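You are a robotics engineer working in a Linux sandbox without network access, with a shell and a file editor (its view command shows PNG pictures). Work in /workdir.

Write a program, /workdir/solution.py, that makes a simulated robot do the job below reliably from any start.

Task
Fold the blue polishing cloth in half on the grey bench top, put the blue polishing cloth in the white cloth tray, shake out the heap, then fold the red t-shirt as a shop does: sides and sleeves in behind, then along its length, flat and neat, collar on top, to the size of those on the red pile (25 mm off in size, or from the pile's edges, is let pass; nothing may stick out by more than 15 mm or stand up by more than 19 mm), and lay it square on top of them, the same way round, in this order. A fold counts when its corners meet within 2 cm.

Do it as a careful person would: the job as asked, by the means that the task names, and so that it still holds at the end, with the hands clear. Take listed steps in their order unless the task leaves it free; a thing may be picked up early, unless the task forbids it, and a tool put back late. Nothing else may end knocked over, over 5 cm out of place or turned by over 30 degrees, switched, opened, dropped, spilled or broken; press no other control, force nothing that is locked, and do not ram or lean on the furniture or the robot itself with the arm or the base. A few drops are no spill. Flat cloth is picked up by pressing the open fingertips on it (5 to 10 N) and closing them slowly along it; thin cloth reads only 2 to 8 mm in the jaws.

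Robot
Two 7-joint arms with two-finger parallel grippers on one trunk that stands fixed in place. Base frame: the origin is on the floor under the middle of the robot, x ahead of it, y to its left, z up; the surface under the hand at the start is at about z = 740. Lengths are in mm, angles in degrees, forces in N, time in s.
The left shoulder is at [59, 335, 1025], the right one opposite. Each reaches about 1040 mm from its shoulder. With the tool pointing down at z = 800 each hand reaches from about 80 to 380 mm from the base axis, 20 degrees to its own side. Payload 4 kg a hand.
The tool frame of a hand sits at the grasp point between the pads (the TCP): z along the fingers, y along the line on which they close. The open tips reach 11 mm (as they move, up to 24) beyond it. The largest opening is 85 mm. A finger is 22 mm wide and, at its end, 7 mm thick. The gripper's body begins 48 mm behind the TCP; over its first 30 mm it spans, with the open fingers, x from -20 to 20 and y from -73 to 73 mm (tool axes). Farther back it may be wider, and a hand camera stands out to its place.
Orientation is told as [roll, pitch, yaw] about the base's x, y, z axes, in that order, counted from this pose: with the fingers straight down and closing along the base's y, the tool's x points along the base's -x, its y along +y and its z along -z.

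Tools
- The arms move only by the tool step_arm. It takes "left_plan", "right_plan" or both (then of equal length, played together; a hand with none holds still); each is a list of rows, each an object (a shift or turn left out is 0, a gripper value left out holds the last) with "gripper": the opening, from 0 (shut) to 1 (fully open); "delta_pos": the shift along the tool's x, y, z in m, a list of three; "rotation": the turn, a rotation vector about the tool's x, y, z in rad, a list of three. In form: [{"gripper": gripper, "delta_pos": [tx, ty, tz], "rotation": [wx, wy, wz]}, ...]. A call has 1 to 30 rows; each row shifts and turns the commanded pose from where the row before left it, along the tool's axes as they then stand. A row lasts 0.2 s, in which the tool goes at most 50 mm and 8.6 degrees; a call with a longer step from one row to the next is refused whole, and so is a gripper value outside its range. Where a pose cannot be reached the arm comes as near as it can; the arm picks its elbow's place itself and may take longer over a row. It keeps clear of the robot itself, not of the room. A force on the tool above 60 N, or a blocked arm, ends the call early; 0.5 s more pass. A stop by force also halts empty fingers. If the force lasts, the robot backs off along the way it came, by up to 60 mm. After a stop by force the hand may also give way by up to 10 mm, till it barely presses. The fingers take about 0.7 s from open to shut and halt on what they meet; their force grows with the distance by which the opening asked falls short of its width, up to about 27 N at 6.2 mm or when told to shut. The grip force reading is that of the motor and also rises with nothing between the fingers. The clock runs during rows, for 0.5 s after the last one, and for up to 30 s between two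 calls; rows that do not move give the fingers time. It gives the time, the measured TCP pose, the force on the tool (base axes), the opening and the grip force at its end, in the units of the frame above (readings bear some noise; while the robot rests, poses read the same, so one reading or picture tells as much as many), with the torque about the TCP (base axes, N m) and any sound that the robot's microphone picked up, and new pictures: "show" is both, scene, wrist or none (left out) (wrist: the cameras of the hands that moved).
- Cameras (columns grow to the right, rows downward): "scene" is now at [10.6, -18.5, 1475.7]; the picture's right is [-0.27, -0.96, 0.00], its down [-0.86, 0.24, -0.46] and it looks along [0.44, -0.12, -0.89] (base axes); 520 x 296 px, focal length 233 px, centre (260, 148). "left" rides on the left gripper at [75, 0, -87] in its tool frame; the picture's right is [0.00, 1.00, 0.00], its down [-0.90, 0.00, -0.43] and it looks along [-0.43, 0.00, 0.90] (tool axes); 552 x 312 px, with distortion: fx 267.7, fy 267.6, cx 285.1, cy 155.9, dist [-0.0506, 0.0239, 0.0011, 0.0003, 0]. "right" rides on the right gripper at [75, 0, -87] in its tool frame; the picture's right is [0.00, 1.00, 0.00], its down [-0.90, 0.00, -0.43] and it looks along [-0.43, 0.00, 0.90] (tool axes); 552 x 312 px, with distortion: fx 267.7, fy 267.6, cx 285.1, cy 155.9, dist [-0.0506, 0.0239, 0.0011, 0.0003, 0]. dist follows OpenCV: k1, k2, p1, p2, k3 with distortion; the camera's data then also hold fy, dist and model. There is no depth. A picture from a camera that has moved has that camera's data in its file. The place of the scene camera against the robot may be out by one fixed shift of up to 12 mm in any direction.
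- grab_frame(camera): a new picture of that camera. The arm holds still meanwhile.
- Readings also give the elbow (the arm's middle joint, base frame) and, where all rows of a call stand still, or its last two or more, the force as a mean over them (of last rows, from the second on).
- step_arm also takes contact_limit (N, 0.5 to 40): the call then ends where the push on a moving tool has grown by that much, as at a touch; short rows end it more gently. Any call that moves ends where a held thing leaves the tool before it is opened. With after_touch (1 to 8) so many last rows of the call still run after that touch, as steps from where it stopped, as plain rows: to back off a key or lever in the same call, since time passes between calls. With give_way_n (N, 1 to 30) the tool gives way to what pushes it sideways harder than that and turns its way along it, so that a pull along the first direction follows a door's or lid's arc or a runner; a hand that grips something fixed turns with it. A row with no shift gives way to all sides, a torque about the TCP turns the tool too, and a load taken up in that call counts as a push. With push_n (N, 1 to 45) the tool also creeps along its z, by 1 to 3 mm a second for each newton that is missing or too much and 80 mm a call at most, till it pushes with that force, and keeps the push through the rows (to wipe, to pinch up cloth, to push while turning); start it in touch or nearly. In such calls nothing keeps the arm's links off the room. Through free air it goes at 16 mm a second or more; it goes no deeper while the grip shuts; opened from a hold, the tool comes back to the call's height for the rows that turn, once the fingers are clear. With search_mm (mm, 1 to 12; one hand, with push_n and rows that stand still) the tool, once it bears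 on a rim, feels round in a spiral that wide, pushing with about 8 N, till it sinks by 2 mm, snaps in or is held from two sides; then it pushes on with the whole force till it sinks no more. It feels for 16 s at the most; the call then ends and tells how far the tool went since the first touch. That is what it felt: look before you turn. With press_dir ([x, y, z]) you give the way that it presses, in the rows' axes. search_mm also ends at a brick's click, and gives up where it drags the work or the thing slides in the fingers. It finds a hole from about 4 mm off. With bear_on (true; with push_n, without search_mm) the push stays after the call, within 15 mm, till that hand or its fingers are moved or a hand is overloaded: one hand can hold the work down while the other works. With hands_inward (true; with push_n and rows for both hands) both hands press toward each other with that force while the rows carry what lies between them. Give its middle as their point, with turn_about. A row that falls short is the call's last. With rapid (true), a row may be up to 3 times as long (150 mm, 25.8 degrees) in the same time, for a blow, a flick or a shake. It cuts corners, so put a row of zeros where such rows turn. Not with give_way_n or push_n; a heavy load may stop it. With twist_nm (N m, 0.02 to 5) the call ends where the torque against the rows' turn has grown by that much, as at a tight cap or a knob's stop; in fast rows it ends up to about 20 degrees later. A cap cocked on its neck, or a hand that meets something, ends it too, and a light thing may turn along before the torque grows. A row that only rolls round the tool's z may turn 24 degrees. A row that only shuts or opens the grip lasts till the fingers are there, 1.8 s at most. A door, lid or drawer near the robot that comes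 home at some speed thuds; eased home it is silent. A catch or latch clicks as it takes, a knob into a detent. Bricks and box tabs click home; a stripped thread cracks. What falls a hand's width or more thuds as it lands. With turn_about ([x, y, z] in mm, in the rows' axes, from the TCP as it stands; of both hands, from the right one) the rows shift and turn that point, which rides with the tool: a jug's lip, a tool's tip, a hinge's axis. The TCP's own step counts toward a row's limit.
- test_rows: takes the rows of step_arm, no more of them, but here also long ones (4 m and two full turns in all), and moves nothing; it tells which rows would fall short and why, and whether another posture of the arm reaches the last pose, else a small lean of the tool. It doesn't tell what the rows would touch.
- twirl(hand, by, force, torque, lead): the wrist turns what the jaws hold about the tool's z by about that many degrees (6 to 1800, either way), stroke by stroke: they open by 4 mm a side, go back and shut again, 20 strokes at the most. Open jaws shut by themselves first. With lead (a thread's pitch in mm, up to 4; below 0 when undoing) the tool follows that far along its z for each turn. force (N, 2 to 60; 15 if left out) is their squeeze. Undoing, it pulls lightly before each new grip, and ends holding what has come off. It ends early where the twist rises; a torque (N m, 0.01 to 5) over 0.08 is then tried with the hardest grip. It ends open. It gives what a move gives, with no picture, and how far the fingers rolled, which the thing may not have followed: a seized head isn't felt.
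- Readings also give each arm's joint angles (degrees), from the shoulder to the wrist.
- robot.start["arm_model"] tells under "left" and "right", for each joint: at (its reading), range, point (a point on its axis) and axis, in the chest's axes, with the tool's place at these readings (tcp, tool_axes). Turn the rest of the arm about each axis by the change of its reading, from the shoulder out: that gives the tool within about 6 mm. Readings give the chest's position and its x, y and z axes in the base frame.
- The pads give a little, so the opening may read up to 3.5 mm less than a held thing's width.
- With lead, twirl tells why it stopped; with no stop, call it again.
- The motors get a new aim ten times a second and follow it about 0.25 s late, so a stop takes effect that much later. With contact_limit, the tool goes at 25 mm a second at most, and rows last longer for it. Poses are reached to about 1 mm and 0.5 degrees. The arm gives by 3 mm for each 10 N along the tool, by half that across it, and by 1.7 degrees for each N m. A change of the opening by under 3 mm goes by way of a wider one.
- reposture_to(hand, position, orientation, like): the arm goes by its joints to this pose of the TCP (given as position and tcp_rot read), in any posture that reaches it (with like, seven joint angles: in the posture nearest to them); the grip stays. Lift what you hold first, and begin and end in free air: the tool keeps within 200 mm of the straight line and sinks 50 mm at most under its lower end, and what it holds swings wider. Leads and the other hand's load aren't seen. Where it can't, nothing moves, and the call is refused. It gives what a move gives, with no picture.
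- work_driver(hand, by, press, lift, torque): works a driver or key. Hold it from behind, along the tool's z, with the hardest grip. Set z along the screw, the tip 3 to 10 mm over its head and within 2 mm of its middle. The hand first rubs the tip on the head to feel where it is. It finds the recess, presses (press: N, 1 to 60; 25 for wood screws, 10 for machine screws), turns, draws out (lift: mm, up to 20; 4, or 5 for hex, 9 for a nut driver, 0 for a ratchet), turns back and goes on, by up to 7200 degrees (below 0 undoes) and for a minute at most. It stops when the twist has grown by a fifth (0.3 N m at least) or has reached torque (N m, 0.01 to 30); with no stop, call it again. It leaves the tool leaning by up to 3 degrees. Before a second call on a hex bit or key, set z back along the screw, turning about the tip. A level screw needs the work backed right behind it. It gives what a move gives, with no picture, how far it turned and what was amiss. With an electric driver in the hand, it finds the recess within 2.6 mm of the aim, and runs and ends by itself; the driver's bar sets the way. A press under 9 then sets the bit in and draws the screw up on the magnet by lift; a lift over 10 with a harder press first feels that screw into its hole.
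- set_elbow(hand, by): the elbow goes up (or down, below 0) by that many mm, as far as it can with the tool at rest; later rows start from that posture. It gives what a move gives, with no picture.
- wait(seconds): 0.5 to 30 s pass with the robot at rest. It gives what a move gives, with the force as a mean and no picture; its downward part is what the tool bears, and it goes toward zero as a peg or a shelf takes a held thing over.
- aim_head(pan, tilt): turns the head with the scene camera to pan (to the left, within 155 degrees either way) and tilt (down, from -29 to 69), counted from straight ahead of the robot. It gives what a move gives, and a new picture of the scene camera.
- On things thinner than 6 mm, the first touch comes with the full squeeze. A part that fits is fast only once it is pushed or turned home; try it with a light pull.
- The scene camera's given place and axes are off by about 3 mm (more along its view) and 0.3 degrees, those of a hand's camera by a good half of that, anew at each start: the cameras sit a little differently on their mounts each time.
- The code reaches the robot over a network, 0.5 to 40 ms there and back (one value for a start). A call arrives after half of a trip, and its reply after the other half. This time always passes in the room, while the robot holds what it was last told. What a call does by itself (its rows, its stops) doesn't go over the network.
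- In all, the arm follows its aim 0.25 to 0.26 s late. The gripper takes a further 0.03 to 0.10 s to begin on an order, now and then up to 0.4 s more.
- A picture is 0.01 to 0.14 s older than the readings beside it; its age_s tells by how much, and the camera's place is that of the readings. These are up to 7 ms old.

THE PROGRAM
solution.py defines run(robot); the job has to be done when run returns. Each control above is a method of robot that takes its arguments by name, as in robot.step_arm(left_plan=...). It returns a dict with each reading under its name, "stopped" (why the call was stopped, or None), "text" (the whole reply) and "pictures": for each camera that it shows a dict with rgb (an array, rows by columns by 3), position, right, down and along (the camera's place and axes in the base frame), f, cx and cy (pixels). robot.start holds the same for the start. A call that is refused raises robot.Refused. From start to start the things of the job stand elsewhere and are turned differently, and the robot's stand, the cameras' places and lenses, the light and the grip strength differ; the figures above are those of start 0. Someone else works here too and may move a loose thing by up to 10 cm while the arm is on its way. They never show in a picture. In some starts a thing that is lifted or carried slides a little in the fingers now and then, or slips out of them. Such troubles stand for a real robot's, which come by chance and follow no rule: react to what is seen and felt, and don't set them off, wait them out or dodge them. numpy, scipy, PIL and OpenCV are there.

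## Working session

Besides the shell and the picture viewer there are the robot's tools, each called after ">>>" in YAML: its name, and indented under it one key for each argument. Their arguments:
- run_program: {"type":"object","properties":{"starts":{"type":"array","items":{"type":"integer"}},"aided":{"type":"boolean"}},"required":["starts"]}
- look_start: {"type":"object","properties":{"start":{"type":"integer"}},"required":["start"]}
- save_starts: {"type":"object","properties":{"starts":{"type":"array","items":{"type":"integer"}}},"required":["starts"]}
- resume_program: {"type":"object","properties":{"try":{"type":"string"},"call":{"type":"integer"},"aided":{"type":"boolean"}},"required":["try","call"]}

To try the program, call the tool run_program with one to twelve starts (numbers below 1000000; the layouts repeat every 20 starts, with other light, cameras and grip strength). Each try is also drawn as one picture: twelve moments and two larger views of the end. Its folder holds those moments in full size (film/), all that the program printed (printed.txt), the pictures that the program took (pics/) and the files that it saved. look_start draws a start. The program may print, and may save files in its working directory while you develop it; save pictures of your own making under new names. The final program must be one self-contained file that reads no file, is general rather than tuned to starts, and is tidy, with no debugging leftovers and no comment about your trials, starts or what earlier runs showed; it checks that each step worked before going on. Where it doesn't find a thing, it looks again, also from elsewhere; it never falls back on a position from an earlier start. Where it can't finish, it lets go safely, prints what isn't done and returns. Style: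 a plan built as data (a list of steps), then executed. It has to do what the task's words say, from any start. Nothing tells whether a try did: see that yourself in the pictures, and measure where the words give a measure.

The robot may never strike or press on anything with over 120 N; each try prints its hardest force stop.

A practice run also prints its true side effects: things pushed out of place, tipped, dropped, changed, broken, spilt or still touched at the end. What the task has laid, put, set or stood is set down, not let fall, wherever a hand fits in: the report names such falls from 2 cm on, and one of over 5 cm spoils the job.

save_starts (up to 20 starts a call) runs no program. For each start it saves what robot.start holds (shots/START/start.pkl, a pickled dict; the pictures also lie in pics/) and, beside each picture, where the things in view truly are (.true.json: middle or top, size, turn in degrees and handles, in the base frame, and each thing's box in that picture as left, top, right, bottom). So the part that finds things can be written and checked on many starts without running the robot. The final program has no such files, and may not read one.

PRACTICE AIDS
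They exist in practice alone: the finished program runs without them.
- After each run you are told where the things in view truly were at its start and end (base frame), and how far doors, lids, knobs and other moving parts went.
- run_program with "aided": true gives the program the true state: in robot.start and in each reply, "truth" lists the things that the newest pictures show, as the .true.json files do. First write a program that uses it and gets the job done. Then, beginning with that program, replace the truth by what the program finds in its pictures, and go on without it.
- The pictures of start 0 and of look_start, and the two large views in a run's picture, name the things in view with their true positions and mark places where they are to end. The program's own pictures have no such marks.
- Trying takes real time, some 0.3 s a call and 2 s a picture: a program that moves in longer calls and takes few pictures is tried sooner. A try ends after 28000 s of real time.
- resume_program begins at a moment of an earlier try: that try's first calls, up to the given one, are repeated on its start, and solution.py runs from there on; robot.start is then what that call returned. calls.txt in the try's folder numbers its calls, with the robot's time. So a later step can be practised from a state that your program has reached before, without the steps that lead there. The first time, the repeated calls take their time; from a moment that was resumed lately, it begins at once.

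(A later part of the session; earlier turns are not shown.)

```bash
cd /workdir; wc -l src/*.py dev/*.py; cat src/a_head.py src/b_motion.py
```

```text
    88 src/a_head.py
   340 src/b_motion.py
   189 src/c_vision.py
   121 src/d_skills.py
    96 src/e_job.py
    61 src/f_cloth.py
   234 src/g_shirt.py
    44 dev/base0.py
    12 dev/bv.py
    80 dev/dbg.py
     9 dev/dv.py
    42 dev/e2.py
    99 dev/e3.py
    78 dev/e4.py
    19 dev/e5.py
    39 dev/e6.py
    23 dev/e7.py
   102 dev/fake.py
    11 dev/k1.py
    24 dev/k2.py
   116 dev/lib.py
    15 dev/mont.py
    16 dev/t1.py
    12 dev/t2.py
    15 dev/t3.py
    15 dev/t4.py
    10 dev/t5.py
    18 dev/t6.py
     8 dev/t7.py
    21 dev/tv.py
     7 dev/va.py
    15 dev/views.py
    30 dev/vis.py
  2009 total
import itertools
from collections import namedtuple

import cv2
import numpy as np
from scipy import ndimage, optimize
from scipy.spatial import cKDTree
from scipy.spatial.transform import Rotation as Rot

HANDS = ("left", "right")
SIDE = {"left": 1.0, "right": -1.0}
OTHER = {"left": "right", "right": "left"}
AHEAD, LEFT, UP = np.eye(3)
FINGERS_DOWN = np.diag([-1.0, 1.0, -1.0])
WIDE = 85.0

# The fixed furniture, in mm in the base frame.
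BENCH_Z = 740.0
BENCH_NEAR, BENCH_FAR, BENCH_RIGHT, BENCH_LEFT = 208.0, 988.0, -830.0, 500.0
SHELF_X, SHELF_LEFT, SHELF_Z = 775.0, 230.0, 1305.0


class Failed(Exception):
    """A step did not work."""


# ---------------------------------------------------------------- geometry

def vec(*v):
    return np.array(v, float)


def norm(v):
    return float(np.linalg.norm(v))


def unit(v):
    return np.asarray(v, float) / max(norm(v), 1e-9)


def at(p, z=BENCH_Z):
    return vec(p[0], p[1], z)


def flat(v):
    return unit(at(v, 0.0))


def across(v):
    """The level direction a quarter turn to the left of v."""
    return vec(-v[1], v[0], 0.0)


def heading(v):
    return float(np.degrees(np.arctan2(v[1], v[0])))


def toward(angle):
    return vec(np.cos(np.radians(angle)), np.sin(np.radians(angle)), 0.0)


def wrap(angle, period=360.0):
    return (angle + period / 2) % period - period / 2


def turn(axis, angle):
    return Rot.from_rotvec(unit(axis) * np.radians(angle)).as_matrix()


def blend(R0, R1, s):
    return R0 @ Rot.from_rotvec(Rot.from_matrix(R0.T @ R1).as_rotvec() * s).as_matrix()


def aim(azimuth=0.0, tilt=0.0, spin=0.0):
    """Tool axes with the fingers leaning by tilt toward azimuth and closing across that way."""
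    return Rot.from_euler("ZYZ", [azimuth, -tilt, 180 + spin], degrees=True).as_matrix() @ FINGERS_DOWN


def tip_reach(opening):
    """How far the fingertips stand beyond the TCP at this opening."""
    return 24.2 - 57.15 * (1 - np.sqrt(1 - ((opening / 2 - 6) / 57.15) ** 2))


def tips_at(p, R, opening=0.0):
    """The pose that has the fingertips centred over p and their lowest edge at its height."""
    tcp = p - tip_reach(opening) * R[:, 2] + 7 * at(R[:, 0], 0) * np.clip(5 * R[2, 0], -1, 1)
    tcp[2] += 13 * abs(R[2, 0]) + (opening / 2 + 7) * abs(R[2, 1])
    return tcp, R, opening


# ---------------------------------------------------------------- arms

class Chain:
    """Kinematics of one arm."""

    UPPER, FORE, TOOL = 421.0, 314.5, 309.5
    RADII = np.array([55] * 6 + [48] * 4 + [50] * 4 + [42, 16, 32, 36], float)

    def __init__(self, start, hand):
        model = start["arm_model"][hand]
        chest = vec(*start["chest position"])
        self.side = SIDE[hand]
        self.q0 = np.radians(model["at"])
        self.low, self.high = np.radians(model["range"]).T
        self.points = np.array(model["point"]) + chest
        self.axes = np.array([unit(a) for a in model["axis"]])
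        self.skew = np.array([np.cross(np.eye(3), a) for a in self.axes])
        self.tcp = np.array(model["tcp"]) + chest
        self.R = Rot.from_matrix(np.array(model["tool_axes"]).T).as_matrix()
        self.shoulder = at(self.points[0], self.points[1][2])

    def forward(self, q):
        d = (q - self.q0)[:, None, None]
        turns = np.eye(3) + np.sin(d) * self.skew + (1 - np.cos(d)) * (self.skew @ self.skew)
        R, t = np.eye(3), np.zeros(3)
        points, axes = np.empty((7, 3)), np.empty((7, 3))
        for i in range(7):
            points[i], axes[i] = R @ self.points[i] + t, R @ self.axes[i]
            R = R @ turns[i]
            t = points[i] - R @ self.points[i]
        return R @ self.tcp + t, R @ self.R, points, axes

    def follow(self, q, p, R, rounds=5):
        """The joints after the least motion from q to the pose, and by how many mm it is missed."""
        for i in range(rounds + 1):
            p1, R1, points, axes = self.forward(q)
            D = R @ R1.T
            e = np.r_[(p - p1) / 300, (D[2, 1] - D[1, 2]) / 2, (D[0, 2] - D[2, 0]) / 2, (D[1, 0] - D[0, 1]) / 2]
            if norm(e) < 2e-3 or i == rounds:
                return q, 300 * norm(e)
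            a, r = axes.T, (p1 - points).T / 300
            J = np.vstack([a[[1, 2, 0]] * r[[2, 0, 1]] - a[[2, 0, 1]] * r[[1, 2, 0]], a])
            for _ in range(2):
                wanted = q + J.T @ np.linalg.solve(J @ J.T + 1e-3 * np.eye(6), e)
                stuck = (wanted < q) & (q <= self.low) | (wanted > q) & (q >= self.high)
                if not stuck.any():
                    break
                J[:, stuck] = 0
            q = np.clip(q + (wanted - q) / max(1, 2 * norm(wanted - q)), self.low, self.high)

    def elbow(self, span, swivel=0.0):
        """The upper arm for a wrist that is span from the shoulder, swung outward by swivel from on top."""
        d, axis = norm(span), unit(span)
        along = np.clip((d * d + self.UPPER ** 2 - self.FORE ** 2) / (2 * d), -self.UPPER, self.UPPER)
        out = np.cross(axis, unit(across(span + 0.6 * max(0, span[2]) * AHEAD)))
        out = unit(out if swivel == 0 else turn(axis, -self.side * swivel) @ out)
        return along * axis + np.sqrt(self.UPPER ** 2 - along ** 2) * out

    def postures(self, p, R):
        """Joint angles that reach the pose, for several places of the elbow."""
        span = p - self.TOOL * R[:, 2] - self.shoulder
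        if not 240 < norm(span) < self.UPPER + self.FORE - 2:
            return []
        found = []
        for swivel in (-25, 1, 20, 40, 60, 80, 100):
            upper = self.elbow(span, swivel)
            z, fore = unit(upper), unit(span - upper)
            y = unit(np.cross(z, fore))
            a = Rot.from_matrix(np.c_[np.cross(y, z), y, z]).as_euler("ZYZ")
            wrist = np.c_[np.cross(y, fore), y, fore].T @ R @ np.diag([-1.0, -1.0, 1.0])
            b = Rot.from_matrix(wrist).as_euler("ZYZ")
            for c in (b, b * (1, -1, 1) + (np.pi, 0, np.pi)):
                s = self.side
                q = wrap(vec(-s * a[0], a[1], s * a[2], np.arccos(z @ fore), s * c[0], c[1], s * c[2]), 2 * np.pi)
                q, miss = self.follow(q, p, R, 12)
                if miss < 2:
                    found.append(q)
        return found

    def spheres(self, q):
        """Centres of spheres (sized as in RADII) that cover the arm, the gripper and its camera."""
        p, R, points, _ = self.forward(q)
        elbow, wrist = points[3], p - self.TOOL * R[:, 2]
        tool = np.array([[0, 0, -309], [0, 0, -245], [0, 0, -185], [0, 0, -125], [0, 0, -65], [0, 0, -5],
                         [75, 0, -100], [55, 0, -170]], float)
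        return np.vstack([np.linspace(self.shoulder, elbow, 6), np.linspace(elbow, wrist, 6)[1:-1], p + tool @ R.T])

    def strain(self, qs, balls):
        """How near a run of postures comes to the joints' ends, the furniture and the trunk."""
        room = np.degrees(np.minimum(qs - self.low, self.high - qs)).min(0)
        cost = (np.maximum(0, 1 - room / vec(20, 10, 20, 5, 20, 8, 20)) ** 2).sum() * 30
        body = np.delete(balls, 15, 1)
        radii = np.delete(self.RADII, 15)
        cost += max(0, BENCH_Z + 45 - (body[:, :12, 2] - radii[:12]).min())
        cost += max(0, BENCH_Z + 15 - (body[:, 15:, 2] - radii[15:]).min())
        cost += max(0, (body[..., 0] + radii).max() - BENCH_FAR)
        into_shelf = ((balls - vec(SHELF_X, SHELF_LEFT, SHELF_Z)) * vec(1, -1, 1)).min(-1) + self.RADII
        cost += 2 * max(0, into_shelf.max() + 15)
        cost += max(0, 110 - (np.hypot(body[:, 2:, 0], body[:, 2:, 1]) - radii[2:]).min())
        return cost + np.abs(np.diff(qs, axis=0)).max(1).sum() * 0.6


def leg(speed=48.0, rows=1, **poses):
    """A straight piece of a path: per hand (position, axes, opening); speed is in mm a row."""
    return {"speed": speed, "rows": rows, "poses": poses}


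def between(a, b, s):
    return a[0] + (b[0] - a[0]) * s, blend(a[1], b[1], s), a[2] + (b[2] - a[2]) * s


def degrees_apart(R0, R1):
    return np.degrees(np.arccos(np.clip((np.trace(R0.T @ R1) - 1) / 2, -1, 1)))


class Arms:
    """Moves both hands along paths of absolute poses. A gripper works as well turned by half a turn
    about its fingers; self.half says for each hand which way round it is used at present."""

    HALVES = (np.eye(3), np.diag([-1.0, -1.0, 1.0]))
    JOINT_STEP = np.radians(9.5)

    def __init__(self, robot):
        self.robot = robot
        self.last = robot.start
        self.chain = {h: Chain(robot.start, h) for h in HANDS}
        self.half = {h: np.eye(3) for h in HANDS}
        self.pose = {}
        for h in HANDS:
            self.adopt(h)

    def opening(self, h):
        return self.last[h + "_opening"]

    def force(self, h):
        return vec(*self.last.get(h + "_mean force", self.last[h + "_wrist_force"]))

    def joints(self, h):
        return np.radians(self.last[h + "_joint angles"])

    def position(self, h):
        return vec(*self.last[h + "_position"])

    def axes(self, h):
        return Rot.from_euler("xyz", self.last[h + "_tcp_rot"], degrees=True).as_matrix() @ FINGERS_DOWN

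    def tips(self, h):
        p, R, opening = self.pose[h]
        return p - tips_at(vec(0, 0, 0), R, opening)[0]

    def holds(self, h):
        return self.pose[h][2] == 0 and self.opening(h) > 0.8

    def adopt(self, h, opening=None):
        """Takes the measured pose as the commanded one, as the robot does after a stop."""
        if opening is None:
            shut = self.opening(h) < 12 or self.last[h + "_finger_force"] > 15
            opening = 0.0 if shut else min(WIDE, self.opening(h))
        self.pose[h] = (self.position(h), self.axes(h) @ self.half[h], opening)

    def shifted(self, h, by=0.0, opening=None):
        p, R, w = self.pose[h]
        return p + by, R, w if opening is None else opening

    def awkwardness(self, h, p, R, point=(0, 0, 24)):
        """0 if an arm easily brings that point of its tool to p with these axes, else more."""
        chain = self.chain[h]
        wrist = p - R @ (vec(*point) + Chain.TOOL * UP)
        span = wrist - chain.shoulder
        d, bend = norm(span), np.degrees(np.arccos(0.999 * unit(span - chain.elbow(span)) @ R[:, 2]))
        room = min(norm(wrist[:2]), norm((wrist - self.chain[OTHER[h]].shoulder)[:2]))
        return max(0, 0.7 * (d - 690), 5 * (d - 712), 5 * (275 - d), 3 * (bend - 102), 5 * (190 - room),
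                   (170 - wrist[0]) * np.clip(-SIDE[h] * wrist[1] / 100, 0, 2))

    def reaching(self, h, p, azimuth=None, tilt=0.0, point=(0, 0, 24)):
        """Tool axes that lean along azimuth, as nearly by tilt as lets that point of the tool reach p."""
        azimuth = heading(p - self.chain[h].shoulder) if azimuth is None else azimuth

        def cost(t):
            return abs(t - tilt) + self.awkwardness(h, p, aim(azimuth, t), point)

        return aim(azimuth, tilt if cost(tilt) == 0 else min(tilt + np.arange(-70, 71, 1.5), key=cost))

    def nearest(self, h, p, R):
        """The tool axes nearest to R with which the fingertips reach p."""
        def bent(v):
            return R @ Rot.from_rotvec(np.radians([v[0], v[1], 0])).as_matrix()

        if self.awkwardness(h, p, R) == 0:
            return R
        return bent(optimize.minimize(lambda v: norm(v) + self.awkwardness(h, p, bent(v)), (0, 0), method="Nelder-Mead",
                                      tol=0.5, options={"initial_simplex": [(0, 0), (15, 0), (0, 15)]}).x)

    def call(self, name, **arguments):
        reply = getattr(self.robot, name)(**arguments)
        if "left_position" in reply:
            self.last = reply
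        return reply

    @staticmethod
    def pieces(start, legs, most_turn=8.4):
        """For each leg: its first poses, its last poses and the number of rows that it needs."""
        for piece in legs:
            end = {**start, **piece["poses"]}
            need = max(max(norm(end[h][0] - start[h][0]) / piece["speed"],
                           degrees_apart(start[h][1], end[h][1]) / most_turn) for h in HANDS)
            yield start, end, max(piece["rows"], int(np.ceil(need - 1e-6)))
            start = end

    def rows(self, legs, rapid=False):
        """The poses row by row, slowed where a joint would have to turn too fast."""
        q = {h: self.joints(h) for h in HANDS}
        rows = []
        for start, end, n in self.pieces(dict(self.pose), legs, 25.0 if rapid else 8.4):
            grid = np.linspace(0, 1, 2 * n + 1)
            time = np.full(2 * n, 0.5)
            for h in HANDS:
                if start[h] is not end[h] and not rapid:
                    for i, s in enumerate(grid):
                        p, R, _ = between(start[h], end[h], s)
                        before, q[h] = q[h], self.chain[h].follow(q[h], p, R @ self.half[h])[0]
                        if i:
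                            time[i - 1] = max(time[i - 1], min(4, np.abs(q[h] - before).max() / self.JOINT_STEP))
            clock = np.r_[0, np.cumsum(time)]
            for t in np.linspace(0, clock[-1], int(np.ceil(clock[-1] - 1e-6)) + 1)[1:]:
                rows.append({h: between(start[h], end[h], np.interp(t, clock, grid)) for h in HANDS})
        return rows

    def go(self, *legs, **options):
        """Runs the legs. Returns the reason if the robot stopped on the way."""
        hands = [h for h in HANDS if any(h in piece["poses"] for piece in legs)]
        rows = self.rows(legs, options.get("rapid", False))
        for first in range(0, len(rows), 30):
            plans = {h + "_plan": [] for h in hands}
            for row in rows[first:first + 30]:
                for h in hands:
                    (p0, R0, _), (p1, R1, opening) = self.pose[h], row[h]
                    R0, R1 = R0 @ self.half[h], R1 @ self.half[h]
                    plans[h + "_plan"].append({"gripper": float(np.clip(opening / WIDE, 0, 1)),
                                               "delta_pos": (R0.T @ (p1 - p0) / 1000).tolist(),
                                               "rotation": Rot.from_matrix(R0.T @ R1).as_rotvec().tolist()})
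                    self.pose[h] = row[h]
            stopped = self.call("step_arm", **plans, **options)["stopped"]
            for h in HANDS:
                if stopped:
                    self.adopt(h)
                elif norm(self.position(h) - self.pose[h][0]) > 4 + 1.5 * norm(self.force(h)):
                    self.adopt(h, self.pose[h][2])
            if stopped:
                return stopped
        return None

    def move(self, *legs, **options):
        """Runs legs on which nothing should stop the robot."""
        stopped = self.go(*legs, **options)
        if stopped:
            raise Failed(f"the robot stopped ({stopped})")

    def options(self, h, legs, halves):
        """Ways for one arm to run the legs, as (cost, half turn, posture to begin in, spheres)."""
        chain, now = self.chain[h], self.joints(h)
        first = {**self.pose, **legs[0]["poses"]}
        coarse = [{**piece, "speed": max(70.0, piece["speed"]), "rows": 1} for piece in legs[1:]]
        rest, rapid = [], [False] * 12
        for piece, (a, b, n) in zip(coarse, self.pieces(first, coarse, 14.0)):
            rest += [between(a[h], b[h], s) for s in np.linspace(0, 1, n + 1)[1:]]
            rapid += [piece["speed"] > 70] * n

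        def trace(q, poses, half):
            qs, worst = [q], 0.0
            for p, R, _ in poses:
                if worst < 40:
                    q, miss = chain.follow(q, p, R @ half)
                    worst = max(worst, miss)
                qs.append(q)
            return qs, worst

        def option(half, q):
            if q is None:
                here = (self.pose[h][0], self.pose[h][1] @ self.half[h] @ half, 0.0)
                qs, miss = trace(now, [between(here, first[h], s) for s in np.linspace(0, 1, 13)[1:]] + rest, half)
            else:
                qs, miss = trace(q, rest, half)
                qs = list(np.linspace(now, q, 13))[:-1] + qs
            balls = np.array([chain.spheres(x) for x in qs[1:]])
            haste = np.degrees(np.abs(np.diff(qs, axis=0))[rapid].max(initial=0))
            cost = chain.strain(np.array(qs), balls) + 5 * max(0, miss - 2) + 2 * max(0, haste - 11)
            cost += 2 * qs[12][2] ** 2 + (0 if q is None else 4)
            return cost, half, q, balls

        if h not in legs[0]["poses"]:
            return [option(self.half[h], None)]
        found = [option(half, q) for half in halves for q in [None] + chain.postures(first[h][0], first[h][1] @ half)]
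        return sorted(found, key=lambda way: way[0])[:12]

    def choose(self, legs, halves=HALVES):
        """The cost of the best pair of ways for both arms, and that pair."""
        best = None
        for pair in itertools.product(*(self.options(h, legs, halves) for h in HANDS)):
            gaps = np.linalg.norm(pair[0][3][:, :, None] - pair[1][3][:, None], axis=-1)
            gap = (gaps - Chain.RADII[:, None] - Chain.RADII).min()
            cost = pair[0][0] + pair[1][0] + 30 * max(0, 1 - gap / 50) ** 2
            if best is None or cost < best[0]:
                best = cost, dict(zip(HANDS, pair))
        return best

    def begin(self, legs, halves=HALVES):
        """Runs the first leg, through free air, into postures from which all the others can follow."""
        cost, ways = self.choose(legs, halves)
        first = legs[0]["poses"]
        for h in first:
            p, R, opening = self.pose[h]
            self.pose[h], self.half[h] = (p, R @ self.half[h] @ ways[h][1], opening), ways[h][1]
        direct = {h: first[h] for h in first if ways[h][2] is None}
        waiting = [h for h in first if h not in direct and not self.reposture(h, first[h], ways[h][2])]
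        if direct:
            self.go(leg(**direct))
        for h in waiting:
            self.reposture(h, first[h], ways[h][2])
        if len(direct) < len(first) or not self.arrived(first, 4):
            self.go(legs[0])
        if not self.arrived(first, 15):
            raise Failed("a hand cannot get to its place")
        return cost

    def arrived(self, poses, within):
        return all(norm(self.position(h) - p) < within and degrees_apart(self.axes(h) @ self.half[h], R) < within / 2
                   for h, (p, R, _) in poses.items())

    def reposture(self, h, pose, q):
        angles = Rot.from_matrix(pose[1] @ self.half[h] @ FINGERS_DOWN).as_euler("xyz", degrees=True)
        try:
            self.call("reposture_to", hand=h, position=pose[0].tolist(), orientation=angles.tolist(),
                      like=np.degrees(q).tolist())
        except self.robot.Refused:
            return False
        self.adopt(h, self.pose[h][2])
        return True
```

```bash
cd /workdir; cat src/c_vision.py src/d_skills.py
```

```text
# ---------------------------------------------------------------- seeing

CELL = 2.0
GRID = np.stack(np.meshgrid(np.arange(BENCH_NEAR - 60, BENCH_FAR + 40, CELL),
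                            np.arange(BENCH_RIGHT, BENCH_LEFT + 40, CELL), [0.0], indexing="ij"), -1)[:, :, 0]
ON_BENCH = (GRID[..., 0] > BENCH_NEAR) & (GRID[..., 0] < BENCH_FAR) & (GRID[..., 1] < BENCH_LEFT)


def disc(radius):
    size = 2 * int(radius / CELL) + 1
    return cv2.getStructuringElement(cv2.MORPH_ELLIPSE, (size, size))


def opened(mask, radius):
    return cv2.morphologyEx(mask.astype(np.uint8), cv2.MORPH_OPEN, disc(radius)) > 0


def closed(mask, radius):
    return cv2.morphologyEx(mask.astype(np.uint8), cv2.MORPH_CLOSE, disc(radius)) > 0


def sample(field, points):
    """The values of a map of the bench at these points."""
    index = (np.asarray(points)[..., :2] - GRID[0, 0, :2]) / CELL
    return ndimage.map_coordinates(field, np.moveaxis(index, -1, 0), output=float, order=1, mode="nearest")


class Picture:
    """A camera picture with its colours told against the bench's grey and the robot masked out."""

    def __init__(self, data, arms, camera):
        self.position = vec(*data["position"])
        self.axes = np.array([data["right"], data["down"], data["along"]], float)
        self.focal = vec(data["f"], data.get("fy") or data["f"])
        self.centre = vec(data["cx"], data["cy"])
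        self.dist = np.zeros(5) if data.get("dist") is None else vec(*data["dist"])
        self.trust = 1.0 if camera in HANDS else 0.1
        rgb = np.asarray(data["rgb"], np.float32)
        self.clear = self.unhidden(rgb.shape[:2], arms, camera)
        pixels = self.project(GRID[::5, ::5] + BENCH_Z * UP)
        colours = self.warp(rgb, pixels)[(self.warp(self.clear, pixels) > 0) & ON_BENCH[::5, ::5]]
        greys = colours[colours.min(1) > np.maximum(50, 0.68 * colours.max(1))]
        self.colour = rgb / (np.median(greys, 0) if len(greys) > 10 else np.float32([128, 128, 118]))

    def project(self, points):
        local = (points - self.position) @ self.axes.T
        x, y = np.moveaxis(local[..., :2] / np.maximum(local[..., 2:], 1.0), -1, 0)
        k1, k2, p1, p2, k3 = self.dist
        r2 = np.minimum(x * x + y * y, 3.0)
        k = 1 + r2 * (k1 + r2 * (k2 + r2 * k3)) + 2 * p1 * np.clip(y, -2, 2) + 2 * p2 * np.clip(x, -2, 2)
        pixels = np.stack([x * k + p2 * r2, y * k + p1 * r2], -1) * self.focal + self.centre
        return np.clip(pixels, -9999, 9999).astype(np.float32)

    @staticmethod
    def warp(image, pixels):
        return cv2.remap(image, pixels, None, cv2.INTER_LINEAR)

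    def unhidden(self, size, arms, camera):
        """Per pixel 0 where the robot may be in the way, rising to 1 away from it and from the border."""
        free = np.pad(np.ones((size[0] - 2, size[1] - 2), np.uint8), 1)
        for h in HANDS:
            half = min(WIDE, arms.opening(h)) / 2
            for side in (1, -1):
                finger = [(x * across_x, side * y, z) for across_x in (1, -1) for x, y, z in (
                    (13, half - 3, tip_reach(2 * half) + 2), (13, half + 10, tip_reach(2 * half) + 2),
                    (15, half - 3, -30), (20, half + 34, -32), (24, 76, -75), (24, half - 3, -75))]
                points = arms.position(h) + np.array(finger) @ arms.axes(h).T
                if ((points - self.position) @ self.axes[2]).min() > 5:
                    hull = cv2.convexHull(self.project(points).astype(np.int32))
                    cv2.fillConvexPoly(free, hull, 0)
                    cv2.polylines(free, [hull], True, 0, 2 if h == camera else 8)
            for p, radius in zip(arms.chain[h].spheres(arms.joints(h)), Chain.RADII[:10 if h == camera else None]):
                depth = (p - self.position) @ self.axes[2]
                if depth > max(radius, 0.4 * norm(p - self.position)):
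                    reach = self.focal[0] * (radius + 22) * norm(p - self.position) / depth ** 2
                    cv2.circle(free, self.project(p).astype(int).tolist(), int(reach), 0, -1)
        return np.minimum(cv2.distanceTransform(free, cv2.DIST_L2, 3) / 8, 1) ** 2


class TopView:
    """Pictures joined into one map of the level at height z; the sharpest view of a place counts most."""

    def __init__(self, pictures, z):
        self.z = z
        points = GRID + z * UP
        total, weight = np.full(GRID.shape, 1e-14), np.full(GRID.shape[:2], 1e-14)
        for picture in pictures:
            pixels = picture.project(points)
            sharpness = picture.focal[0] * (picture.position[2] - z) / ((points - picture.position) ** 2).sum(-1)
            w = picture.trust * picture.warp(picture.clear, pixels) * sharpness ** 6
            total += w[..., None] * picture.warp(picture.colour, pixels)
            weight += w
        self.seen = weight > 1e-12
        self.colour = total / weight[..., None]
        r, g, b = np.moveaxis(self.colour, -1, 0)
        self.red = (r - g - np.maximum(0, g - b)) / (r + g + 0.1) > 0.15
        self.blue = (b - r) / (b + r + 0.1) > 0.17
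        self.light = self.colour.min(-1)

    def patches(self, mask, least_area):
        """The connected parts of a mask, largest first."""
        labels, _ = ndimage.label(opened(mask, 2))
        sizes = np.bincount(labels.ravel())[1:] * CELL ** 2
        return [Patch(labels == i + 1, self.z) for i in np.argsort(-sizes) if sizes[i] >= least_area]


class Patch:
    """A connected region of a top view, with its holes filled."""

    def __init__(self, mask, z):
        self.solid = mask
        self.mask = ndimage.binary_fill_holes(mask)
        self.cells = GRID[self.mask] + z * UP
        self.centre = self.cells.mean(0)
        self.area = len(self.cells) * CELL ** 2
        contour = max(cv2.findContours(self.mask.astype(np.uint8), cv2.RETR_EXTERNAL, cv2.CHAIN_APPROX_NONE)[0], key=len)
        self.edge = GRID[contour[:, 0, 1], contour[:, 0, 0]] + z * UP

    def farthest_from(self, p):
        return self.edge[np.argmax(np.linalg.norm((self.edge - p)[:, :2], axis=1))]

    def farthest_along(self, way):
        return self.edge[np.argmax(self.edge @ way)]

    def inside(self, tip, depth):
        """The point that far in from a tip of the outline."""
        near = self.cells[np.linalg.norm(self.cells - tip, axis=1) < 50]
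        return tip + depth * flat(near.mean(0) - tip)

    def box(self, way=AHEAD):
        """The rectangle along which most of the outline runs, its length taken on the axis nearest to way."""
        centre, _, angle = cv2.minAreaRect(self.edge[:, :2].astype(np.float32))
        way = toward(heading(way) + wrap(angle - heading(way), 90))
        first = Box(at(centre, self.centre[2]), way, np.ptp(self.edge @ way), np.ptp(self.edge @ across(way)))
        fit = optimize.least_squares(lambda v: first.changed(*v).outside(self.edge), np.zeros(5),
                                     loss="soft_l1", f_scale=2.0)
        return first.changed(*fit.x).changed(0, 0, 0, CELL, CELL)


class Box:
    """A level rectangle: its length runs along way, its width across it."""

    def __init__(self, centre, way, length, width):
        self.centre, self.way, self.length, self.width = centre, way, length, width

    def changed(self, x, y, angle, longer, wider):
        return Box(self.centre + vec(x, y, 0), toward(heading(self.way) + angle), self.length + longer, self.width + wider)

    def point(self, along, left):
        return self.centre + along * self.way + left * across(self.way)

    def local(self, points):
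        return (points - self.centre) @ np.c_[self.way, across(self.way)]

    def outside(self, points):
        """How far points lie beyond the rectangle; below 0 inside it."""
        return (np.abs(self.local(points)) - vec(self.length, self.width) / 2).max(-1)


# The upper outline of the t-shirt: mm from its middle line, and mm below the collar's corners.
YOKE = np.array([[0, 23], [25, 21], [48, 13], [68, 0], [86, 12], [140, 31], [210, 58], [360, 150]], float)


def yoke_drop(side):
    return np.interp(np.abs(side), *YOKE.T)


def find_neck(patch, reach=190.0):
    """Where the outline is most like a neck between two shoulders: its mean error in mm, and a frame
    with its centre between the collar's corners and its way pointing out of the neck."""
    depth = CELL * (ndimage.distance_transform_edt(patch.mask) - ndimage.distance_transform_edt(~patch.mask))
    side = np.r_[np.arange(-reach, reach + 1, 10), np.arange(-75, 76, 10)]
    drop = yoke_drop(side)

    def errors(x, y, angle):
        c, s = np.cos(np.radians(angle)), np.sin(np.radians(angle))
        return sample(depth, np.stack([x - drop * c - side * s, y - drop * s + side * c], -1))

    fits = []
    for angle in range(0, 360, 6):
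        centres = patch.edge[::2] + YOKE[0, 1] * toward(angle)
        error = np.abs(errors(centres[:, :1], centres[:, 1:2], angle)).mean(1)
        error[sample(depth, centres - 90 * toward(angle)) < 30] = np.inf
        fits.append((error.min(), *centres[error.argmin(), :2], angle))
    fits = [optimize.least_squares(lambda v: errors(*v), fit[1:], loss="soft_l1", f_scale=2.0) for fit in sorted(fits)[:4]]
    best = min(fits, key=lambda fit: fit.cost)
    return np.abs(best.fun).mean(), Box(at(best.x), toward(best.x[2]), 0.0, 0.0)


# ---------------------------------------------------------------- handling

CAMERA_PLACE = vec(75, 0, -87)
CAMERA_AIM = 15.0
Grip = namedtuple("Grip", "p R opening slide", defaults=(0.0,))


class Hands(Arms):
    """Looking, and taking up, laying and letting go of cloth."""

    def snap(self, *cameras):
        return [Picture(self.call("grab_frame", camera=c)["pictures"][c], self, c) for c in cameras]

    def view_pose(self, h, p, distance, azimuth=None, slant=0.0):
        """The pose that has p in the middle of what the hand's camera sees past the fingers."""
        point = CAMERA_PLACE + distance * (turn(LEFT, -CAMERA_AIM) @ UP)
        R = self.reaching(h, p, azimuth, CAMERA_AIM + slant, point)
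        return p - R @ point, R, WIDE

    def look(self, **poses):
        self.begin([leg(**poses)], self.HALVES[:1])
        return self.snap(*poses)

    def gripping(self, h, p, closing, tilt=0.0):
        """Tool axes at p whose fingers close along a given level line."""
        out = heading(p - self.chain[h].shoulder)
        return self.reaching(h, p, out + wrap(heading(closing) + 90 - out, 180), tilt)

    def edge_grip(self, h, edge, inward, depth, opening, roll=0.0, tilt=0.0):
        """One finger stays depth inside an edge of the cloth while the other sweeps the edge up to it."""
        R = turn(across(inward), -roll) @ self.gripping(h, at(edge), inward, tilt)
        sweep = opening / 2 * np.cos(np.radians(roll)) * inward
        return Grip(at(edge) + depth * inward - sweep, R, opening, sweep)

    def leaning(self, h, points):
        """The tilt that keeps a hand's wrist from under the other arm when they work at these points."""
        line = np.linspace(self.chain[OTHER[h]].shoulder, points[OTHER[h]], 20)
        return float(np.interp(np.linalg.norm((line - points[h])[:, :2], axis=1).min(), (80, 300), (48, 0)))

    def holding(self, h, p, tilt, azimuth=None, yaw=None):
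        """The pose with shut fingertips at p, leaning along azimuth and turned as if it had leant along yaw."""
        azimuth = heading(p - self.chain[h].shoulder) if azimuth is None else azimuth
        return tips_at(p, self.reaching(h, p, azimuth, tilt) @ turn(UP, 0 if yaw is None else azimuth - yaw))

    def rolled(self, h, p, R, way, lean):
        """The axes R rolled till the fingers point toward way by lean, or as far as the arm can."""
        def cost(axes):
            return abs(np.degrees(np.arctan2(axes[:, 2] @ way, -axes[2, 2])) - lean) + self.awkwardness(h, p, axes)

        return min((turn(across(way), -angle) @ R for angle in range(-30, 100, 3)), key=cost)

    def laying(self, grips, places, way, length, drag, clearance=25.0):
        """Legs that lift cloth till it hangs and lay it, moving along way, with the grips ending at places."""
        held = {h: g.p + g.slide for h, g in grips.items()}
        yaw = turn(UP, heading(places["left"] - places["right"]) - heading(held["left"] - held["right"]))
        top = places["left"][2] + length + clearance
        start = {h: p - (length + drag) * way + (length + 4) * UP for h, p in places.items()}

        def poses(points, lean, height=None):
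            return {h: tips_at(at(p, height or p[2]), self.rolled(h, p, yaw @ grips[h].R, -way, lean))
                    for h, p in points.items()}

        return [leg(30, **{h: tips_at(at(p, top), grips[h].R) for h, p in held.items()}),
                leg(30, **poses(start, 20, top)), leg(10, 3, **poses(start, 20)),
                leg(20, **poses(places, 45, places["left"][2] + 4))]

    def approach(self, grips):
        above = {h: g.p + 80 * UP - 60 * g.R[:, 2] for h, g in grips.items()}
        return [leg(**{h: tips_at(p, self.nearest(h, p, grips[h].R), WIDE) for h, p in above.items()}),
                leg(35, **{h: tips_at(g.p + 14 * UP, g.R, g.opening) for h, g in grips.items()}),
                leg(7, **{h: tips_at(g.p, g.R, g.opening) for h, g in grips.items()})]

    def pinch(self, grips, then, unmoved=None, force=7.0):
        """Presses the open fingertips on cloth and shuts them along it. The legs in then are to follow."""
        legs = self.approach(grips)
        self.begin(legs + then)
        if unmoved and not unmoved(self.snap(*grips), [g.p for g in grips.values()]):
            raise Failed("the cloth is no longer where it was seen")
        self.move(*legs[1:])
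        for _ in range(6):
            lack = {h: force - self.force(h)[2] for h in grips}
            if max(map(abs, lack.values())) < 2:
                break
            self.move(leg(**{h: self.shifted(h, -np.clip(0.6 * lack[h], -6, 4) * UP) for h in grips}))
        steps = np.linspace(1, 0, int(min(g.opening for g in grips.values()) / 6) + 1)[1:]
        self.move(*(leg(**{h: self.shifted(h, tips_at(g.p + (1 - s) * (g.slide + 0.2 * UP), g.R, g.opening * s)[0]
                                           - legs[-1]["poses"][h][0], g.opening * s) for h, g in grips.items()})
                    for s in steps))
        self.expect_held(grips)

    def expect_held(self, hands):
        for h in hands:
            if not self.holds(h):
                raise Failed(f"the {h} hand holds nothing")

    def carry(self, *legs, **options):
        self.move(*legs, **options)
        self.expect_held(legs[0]["poses"])

    def release(self, ways, opening=30.0):
        """Opens the hands and draws each off the cloth along its way."""
        poses = {h: (self.tips(h), self.pose[h][1]) for h in ways}

        def away(distance, height):
            return {h: tips_at(p + distance * ways[h] + height * UP, R, opening) for h, (p, R) in poses.items()}

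        clear = {h: (p + 25 * ways[h] + 160 * UP, R) for h, (p, R) in poses.items()}
        self.go(leg(rows=2, **away(0, 0.5)), leg(10, **away(22, 8)), leg(25, **away(30, 55)),
                leg(**{h: tips_at(p, self.nearest(h, p, R), opening) for h, (p, R) in clear.items()}))

    def let_go(self):
        """Sets down whatever is held and takes the hands clear."""
        for _ in range(3):
            full = [h for h in HANDS if self.holds(h) and self.tips(h)[2] > BENCH_Z + 70]
            places = {h: np.clip(self.tips(h), (380, -250, 0), (720, 400, BENCH_Z + 60)) for h in full}
            if not full or not self.go(leg(**{h: self.holding(h, p, 10) for h, p in places.items()})):
                break
        self.go(leg(rows=3, **{h: self.shifted(h, UP, 50.0) for h in HANDS}))
        self.go(leg(**{h: self.shifted(h, max(1, BENCH_Z + 200 - self.pose[h][0][2]) * UP) for h in HANDS}))
```

```bash
cd /workdir; cat src/e_job.py src/f_cloth.py
```

```text
# ---------------------------------------------------------------- the job

TRAY_LENGTH, TRAY_WIDTH, TRAY_FLOOR_Z = 320.0, 200.0, 744.0
PILE_Z = 784.0
WORK_Y = 75.0


def still_there(patch, colour, tolerance=9.0):
    """A check on fresh pictures that the outline of a patch has not moved."""
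    def check(pictures, points):
        view = TopView(pictures, patch.centre[2])
        near = view.seen & np.any([np.linalg.norm((GRID - p)[..., :2], axis=-1) < 110 for p in points], 0)
        return not opened(near & (getattr(view, colour) ^ patch.solid), tolerance).any()
    return check


class Bench(Hands):
    """Finds the things on the bench."""

    def __init__(self, robot):
        super().__init__(robot)
        self.pile = None
        self.tray = None
        self.tray_home = None

    def watching(self, h):
        return self.view_pose(h, vec(570, WORK_Y + 175 * SIDE[h], BENCH_Z), 590, -70 * SIDE[h], 22)

    def overview(self):
        return self.look(**{h: self.watching(h) for h in HANDS}) + self.snap("scene")

    def close_up(self, h, p, distance, azimuth=None):
        other = OTHER[h]
        self.begin([leg(**{h: self.view_pose(h, p, distance, azimuth), other: self.watching(other)})], self.HALVES[:1])
        return self.snap(h)

    def search(self, what, finder, pictures=None):
        """What finder makes of the pictures; if nothing, it looks again from other places."""
        looks = [self.overview,
                 lambda: self.close_up("right", vec(600, -520, BENCH_Z), 620, 0) + self.snap("left", "scene"),
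                 lambda: self.close_up("left", vec(620, 200, BENCH_Z), 620, 0) + self.snap("right", "scene")]
        for look in ([lambda: pictures] if pictures else []) + looks:
            found = finder(look())
            if found is not None:
                return found
        raise Failed(f"the {what} is not to be seen")

    def find_pile(self):
        def finder(pictures):
            view = TopView(pictures, PILE_Z)
            patches = [p for p in view.patches(closed(view.red, 8), 45000) if p.area < 130000]
            if self.pile:
                patches = [p for p in patches if norm(p.centre - self.pile.centre) < 160]
            return (max(patches, key=lambda p: (view.light[p.mask] > 1.1).sum()), view) if patches else None

        centre = self.pile.centre if self.pile else self.search("pile", finder)[0].centre
        patch, view = self.search("pile", finder, self.close_up("right", centre + 15 * AHEAD, 540, 0))
        printed = GRID[patch.mask & (view.light > 1.1)]
        self.pile = patch.box(flat(patch.centre - printed.mean(0)) if len(printed) else AHEAD)

    def find_tray(self, pictures=None):
        def finder(pictures):
            view = TopView(pictures, TRAY_FLOOR_Z)
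            found = []
            for level, load in itertools.product(np.arange(1.1, 1.6, 0.07), (False, view.blue)):
                for patch in view.patches(closed((view.light > level) | load, 6) & ON_BENCH, 9000)[:3]:
                    hull = np.zeros(patch.mask.shape, np.uint8)
                    cv2.fillConvexPoly(hull, cv2.convexHull(cv2.findNonZero(patch.mask.astype(np.uint8))), 1)
                    whole = Patch(hull > 0, TRAY_FLOOR_Z)
                    box = whole.box(LEFT)
                    if box.length < box.width:
                        box = Box(box.centre, across(box.way), box.width, box.length)
                    found.append((abs(box.length - TRAY_LENGTH + 16) + abs(box.width - TRAY_WIDTH + 16)
                                  + 4 * np.abs(box.outside(whole.edge)).mean(), box))
            error, box = min(found, key=lambda f: f[0], default=(np.inf, None))
            return box if error < 55 else None

        self.tray = self.search("tray", finder, pictures)
        return self.tray

    def find_cloth(self, pictures=None, z=BENCH_Z + 2):
        def finder(pictures):
            view = TopView(pictures, z)
            return next(iter(view.patches(view.blue & ON_BENCH, 6000)), None)

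        return self.search("blue cloth", finder, pictures)

    def find_shirt(self, pictures=None, z=BENCH_Z + 4):
        def finder(pictures):
            self.view = TopView(pictures, z)
            shadow = self.pile.changed(20, -40, 0, 90, 130)
            return next(iter(self.view.patches(self.view.red & (shadow.outside(GRID) > 0), 12000)), None)

        return self.search("red t-shirt", finder, pictures)


class ClothJob(Bench):
    """The polishing cloth and its tray."""

    def fold_cloth(self):
        """Lifts the cloth by its middle line, so that the halves hang together, and lays it down like that."""
        cloth = self.find_cloth()
        cloth = self.find_cloth(self.close_up("left", cloth.centre, 420, 0))
        box = cloth.box()
        corners = [cloth.farthest_along(a * box.way + b * across(box.way)) for b in (1, -1) for a in (1, -1)]
        middles = {"left": (corners[0] + corners[1]) / 2, "right": (corners[2] + corners[3]) / 2}
        line = flat(middles["left"] - middles["right"])
        points = {h: at(p) - 20 * SIDE[h] * line for h, p in middles.items()}
        grips = {h: Grip(p, self.reaching(h, p, heading(line)), 36) for h, p in points.items()}
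        half = norm(points["left"] - points["right"]) / 2
        rim = max(self.tray.point(a * TRAY_LENGTH / 2, b * TRAY_WIDTH / 2)[0] for a in (1, -1) for b in (1, -1))
        middle = vec(max(600, rim + 85), 120, BENCH_Z)
        legs = self.laying(grips, {h: middle + SIDE[h] * half * LEFT for h in HANDS}, -AHEAD, box.length / 2 - 18, 30)
        self.pinch(grips, legs, still_there(cloth, "blue"), 8)
        self.carry(*legs)
        self.release({h: -0.5 * AHEAD for h in HANDS}, 24)
        self.cloth = self.find_cloth(self.close_up("left", middle + 60 * AHEAD, 300, 0))

    def stow_cloth(self):
        """Takes the folded cloth by its fold and lays it in the tray."""
        cloth = self.cloth
        box = cloth.box()
        tray = self.find_tray(self.close_up("left", self.tray.centre, 420, 0))
        half = box.width / 2 - 28
        grips = {h: self.edge_grip(h, box.point(-box.length / 2, SIDE[h] * half), box.way, 23, 42, V["broll"], 15 - 15 * SIDE[h])
                 for h in HANDS}
        places = {h: tray.point(SIDE[h] * half, 20 - box.length / 2) for h in HANDS}
        legs = self.laying(grips, places, -across(tray.way), box.length - 15, 10, 45)
        self.pinch(grips, legs, still_there(cloth, "blue"), 5)
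        self.carry(*legs)
        self.release({h: -0.4 * across(tray.way) for h in HANDS}, 20)
        self.cloth = self.find_cloth(self.close_up("left", tray.centre, 360, 0), TRAY_FLOOR_Z + 3)

    def slide_tray(self, places, tilt):
        """Takes the tray by the rim at its right end and slides it through these places."""
        def holding(box, opening=0.0, height=0.0):
            return tips_at(at(box.point(3 - TRAY_LENGTH / 2, 0), TRAY_FLOOR_Z + 5 + height), aim(heading(box.way) - 90, tilt), opening)

        tray = self.tray
        legs = [leg(right=holding(tray, 30, 130), left=self.watching("left")), leg(30, right=holding(tray, 30, 25)),
                leg(12, right=holding(tray, 30))]
        slide = [leg(35, right=holding(box)) for box in places]
        self.begin(legs + slide)
        self.move(*legs[1:], leg(rows=3, right=holding(tray)))
        self.expect_held(["right"])
        self.carry(*slide)
        self.release({"right": 0 * UP}, 26)
        self.find_tray(self.close_up("right", places[-1].centre, 400))

    def park_tray(self):
        self.tray_home = self.find_tray(self.close_up("right", self.tray.centre, 400))
        def place(x, y):
            return Box(vec(x, y, TRAY_FLOOR_Z), LEFT, TRAY_LENGTH, TRAY_WIDTH)
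        self.slide_tray([place(730, 190)], 14)
        self.slide_tray([place(800, 140), place(875, -100), place(875, -570)], 40)
```

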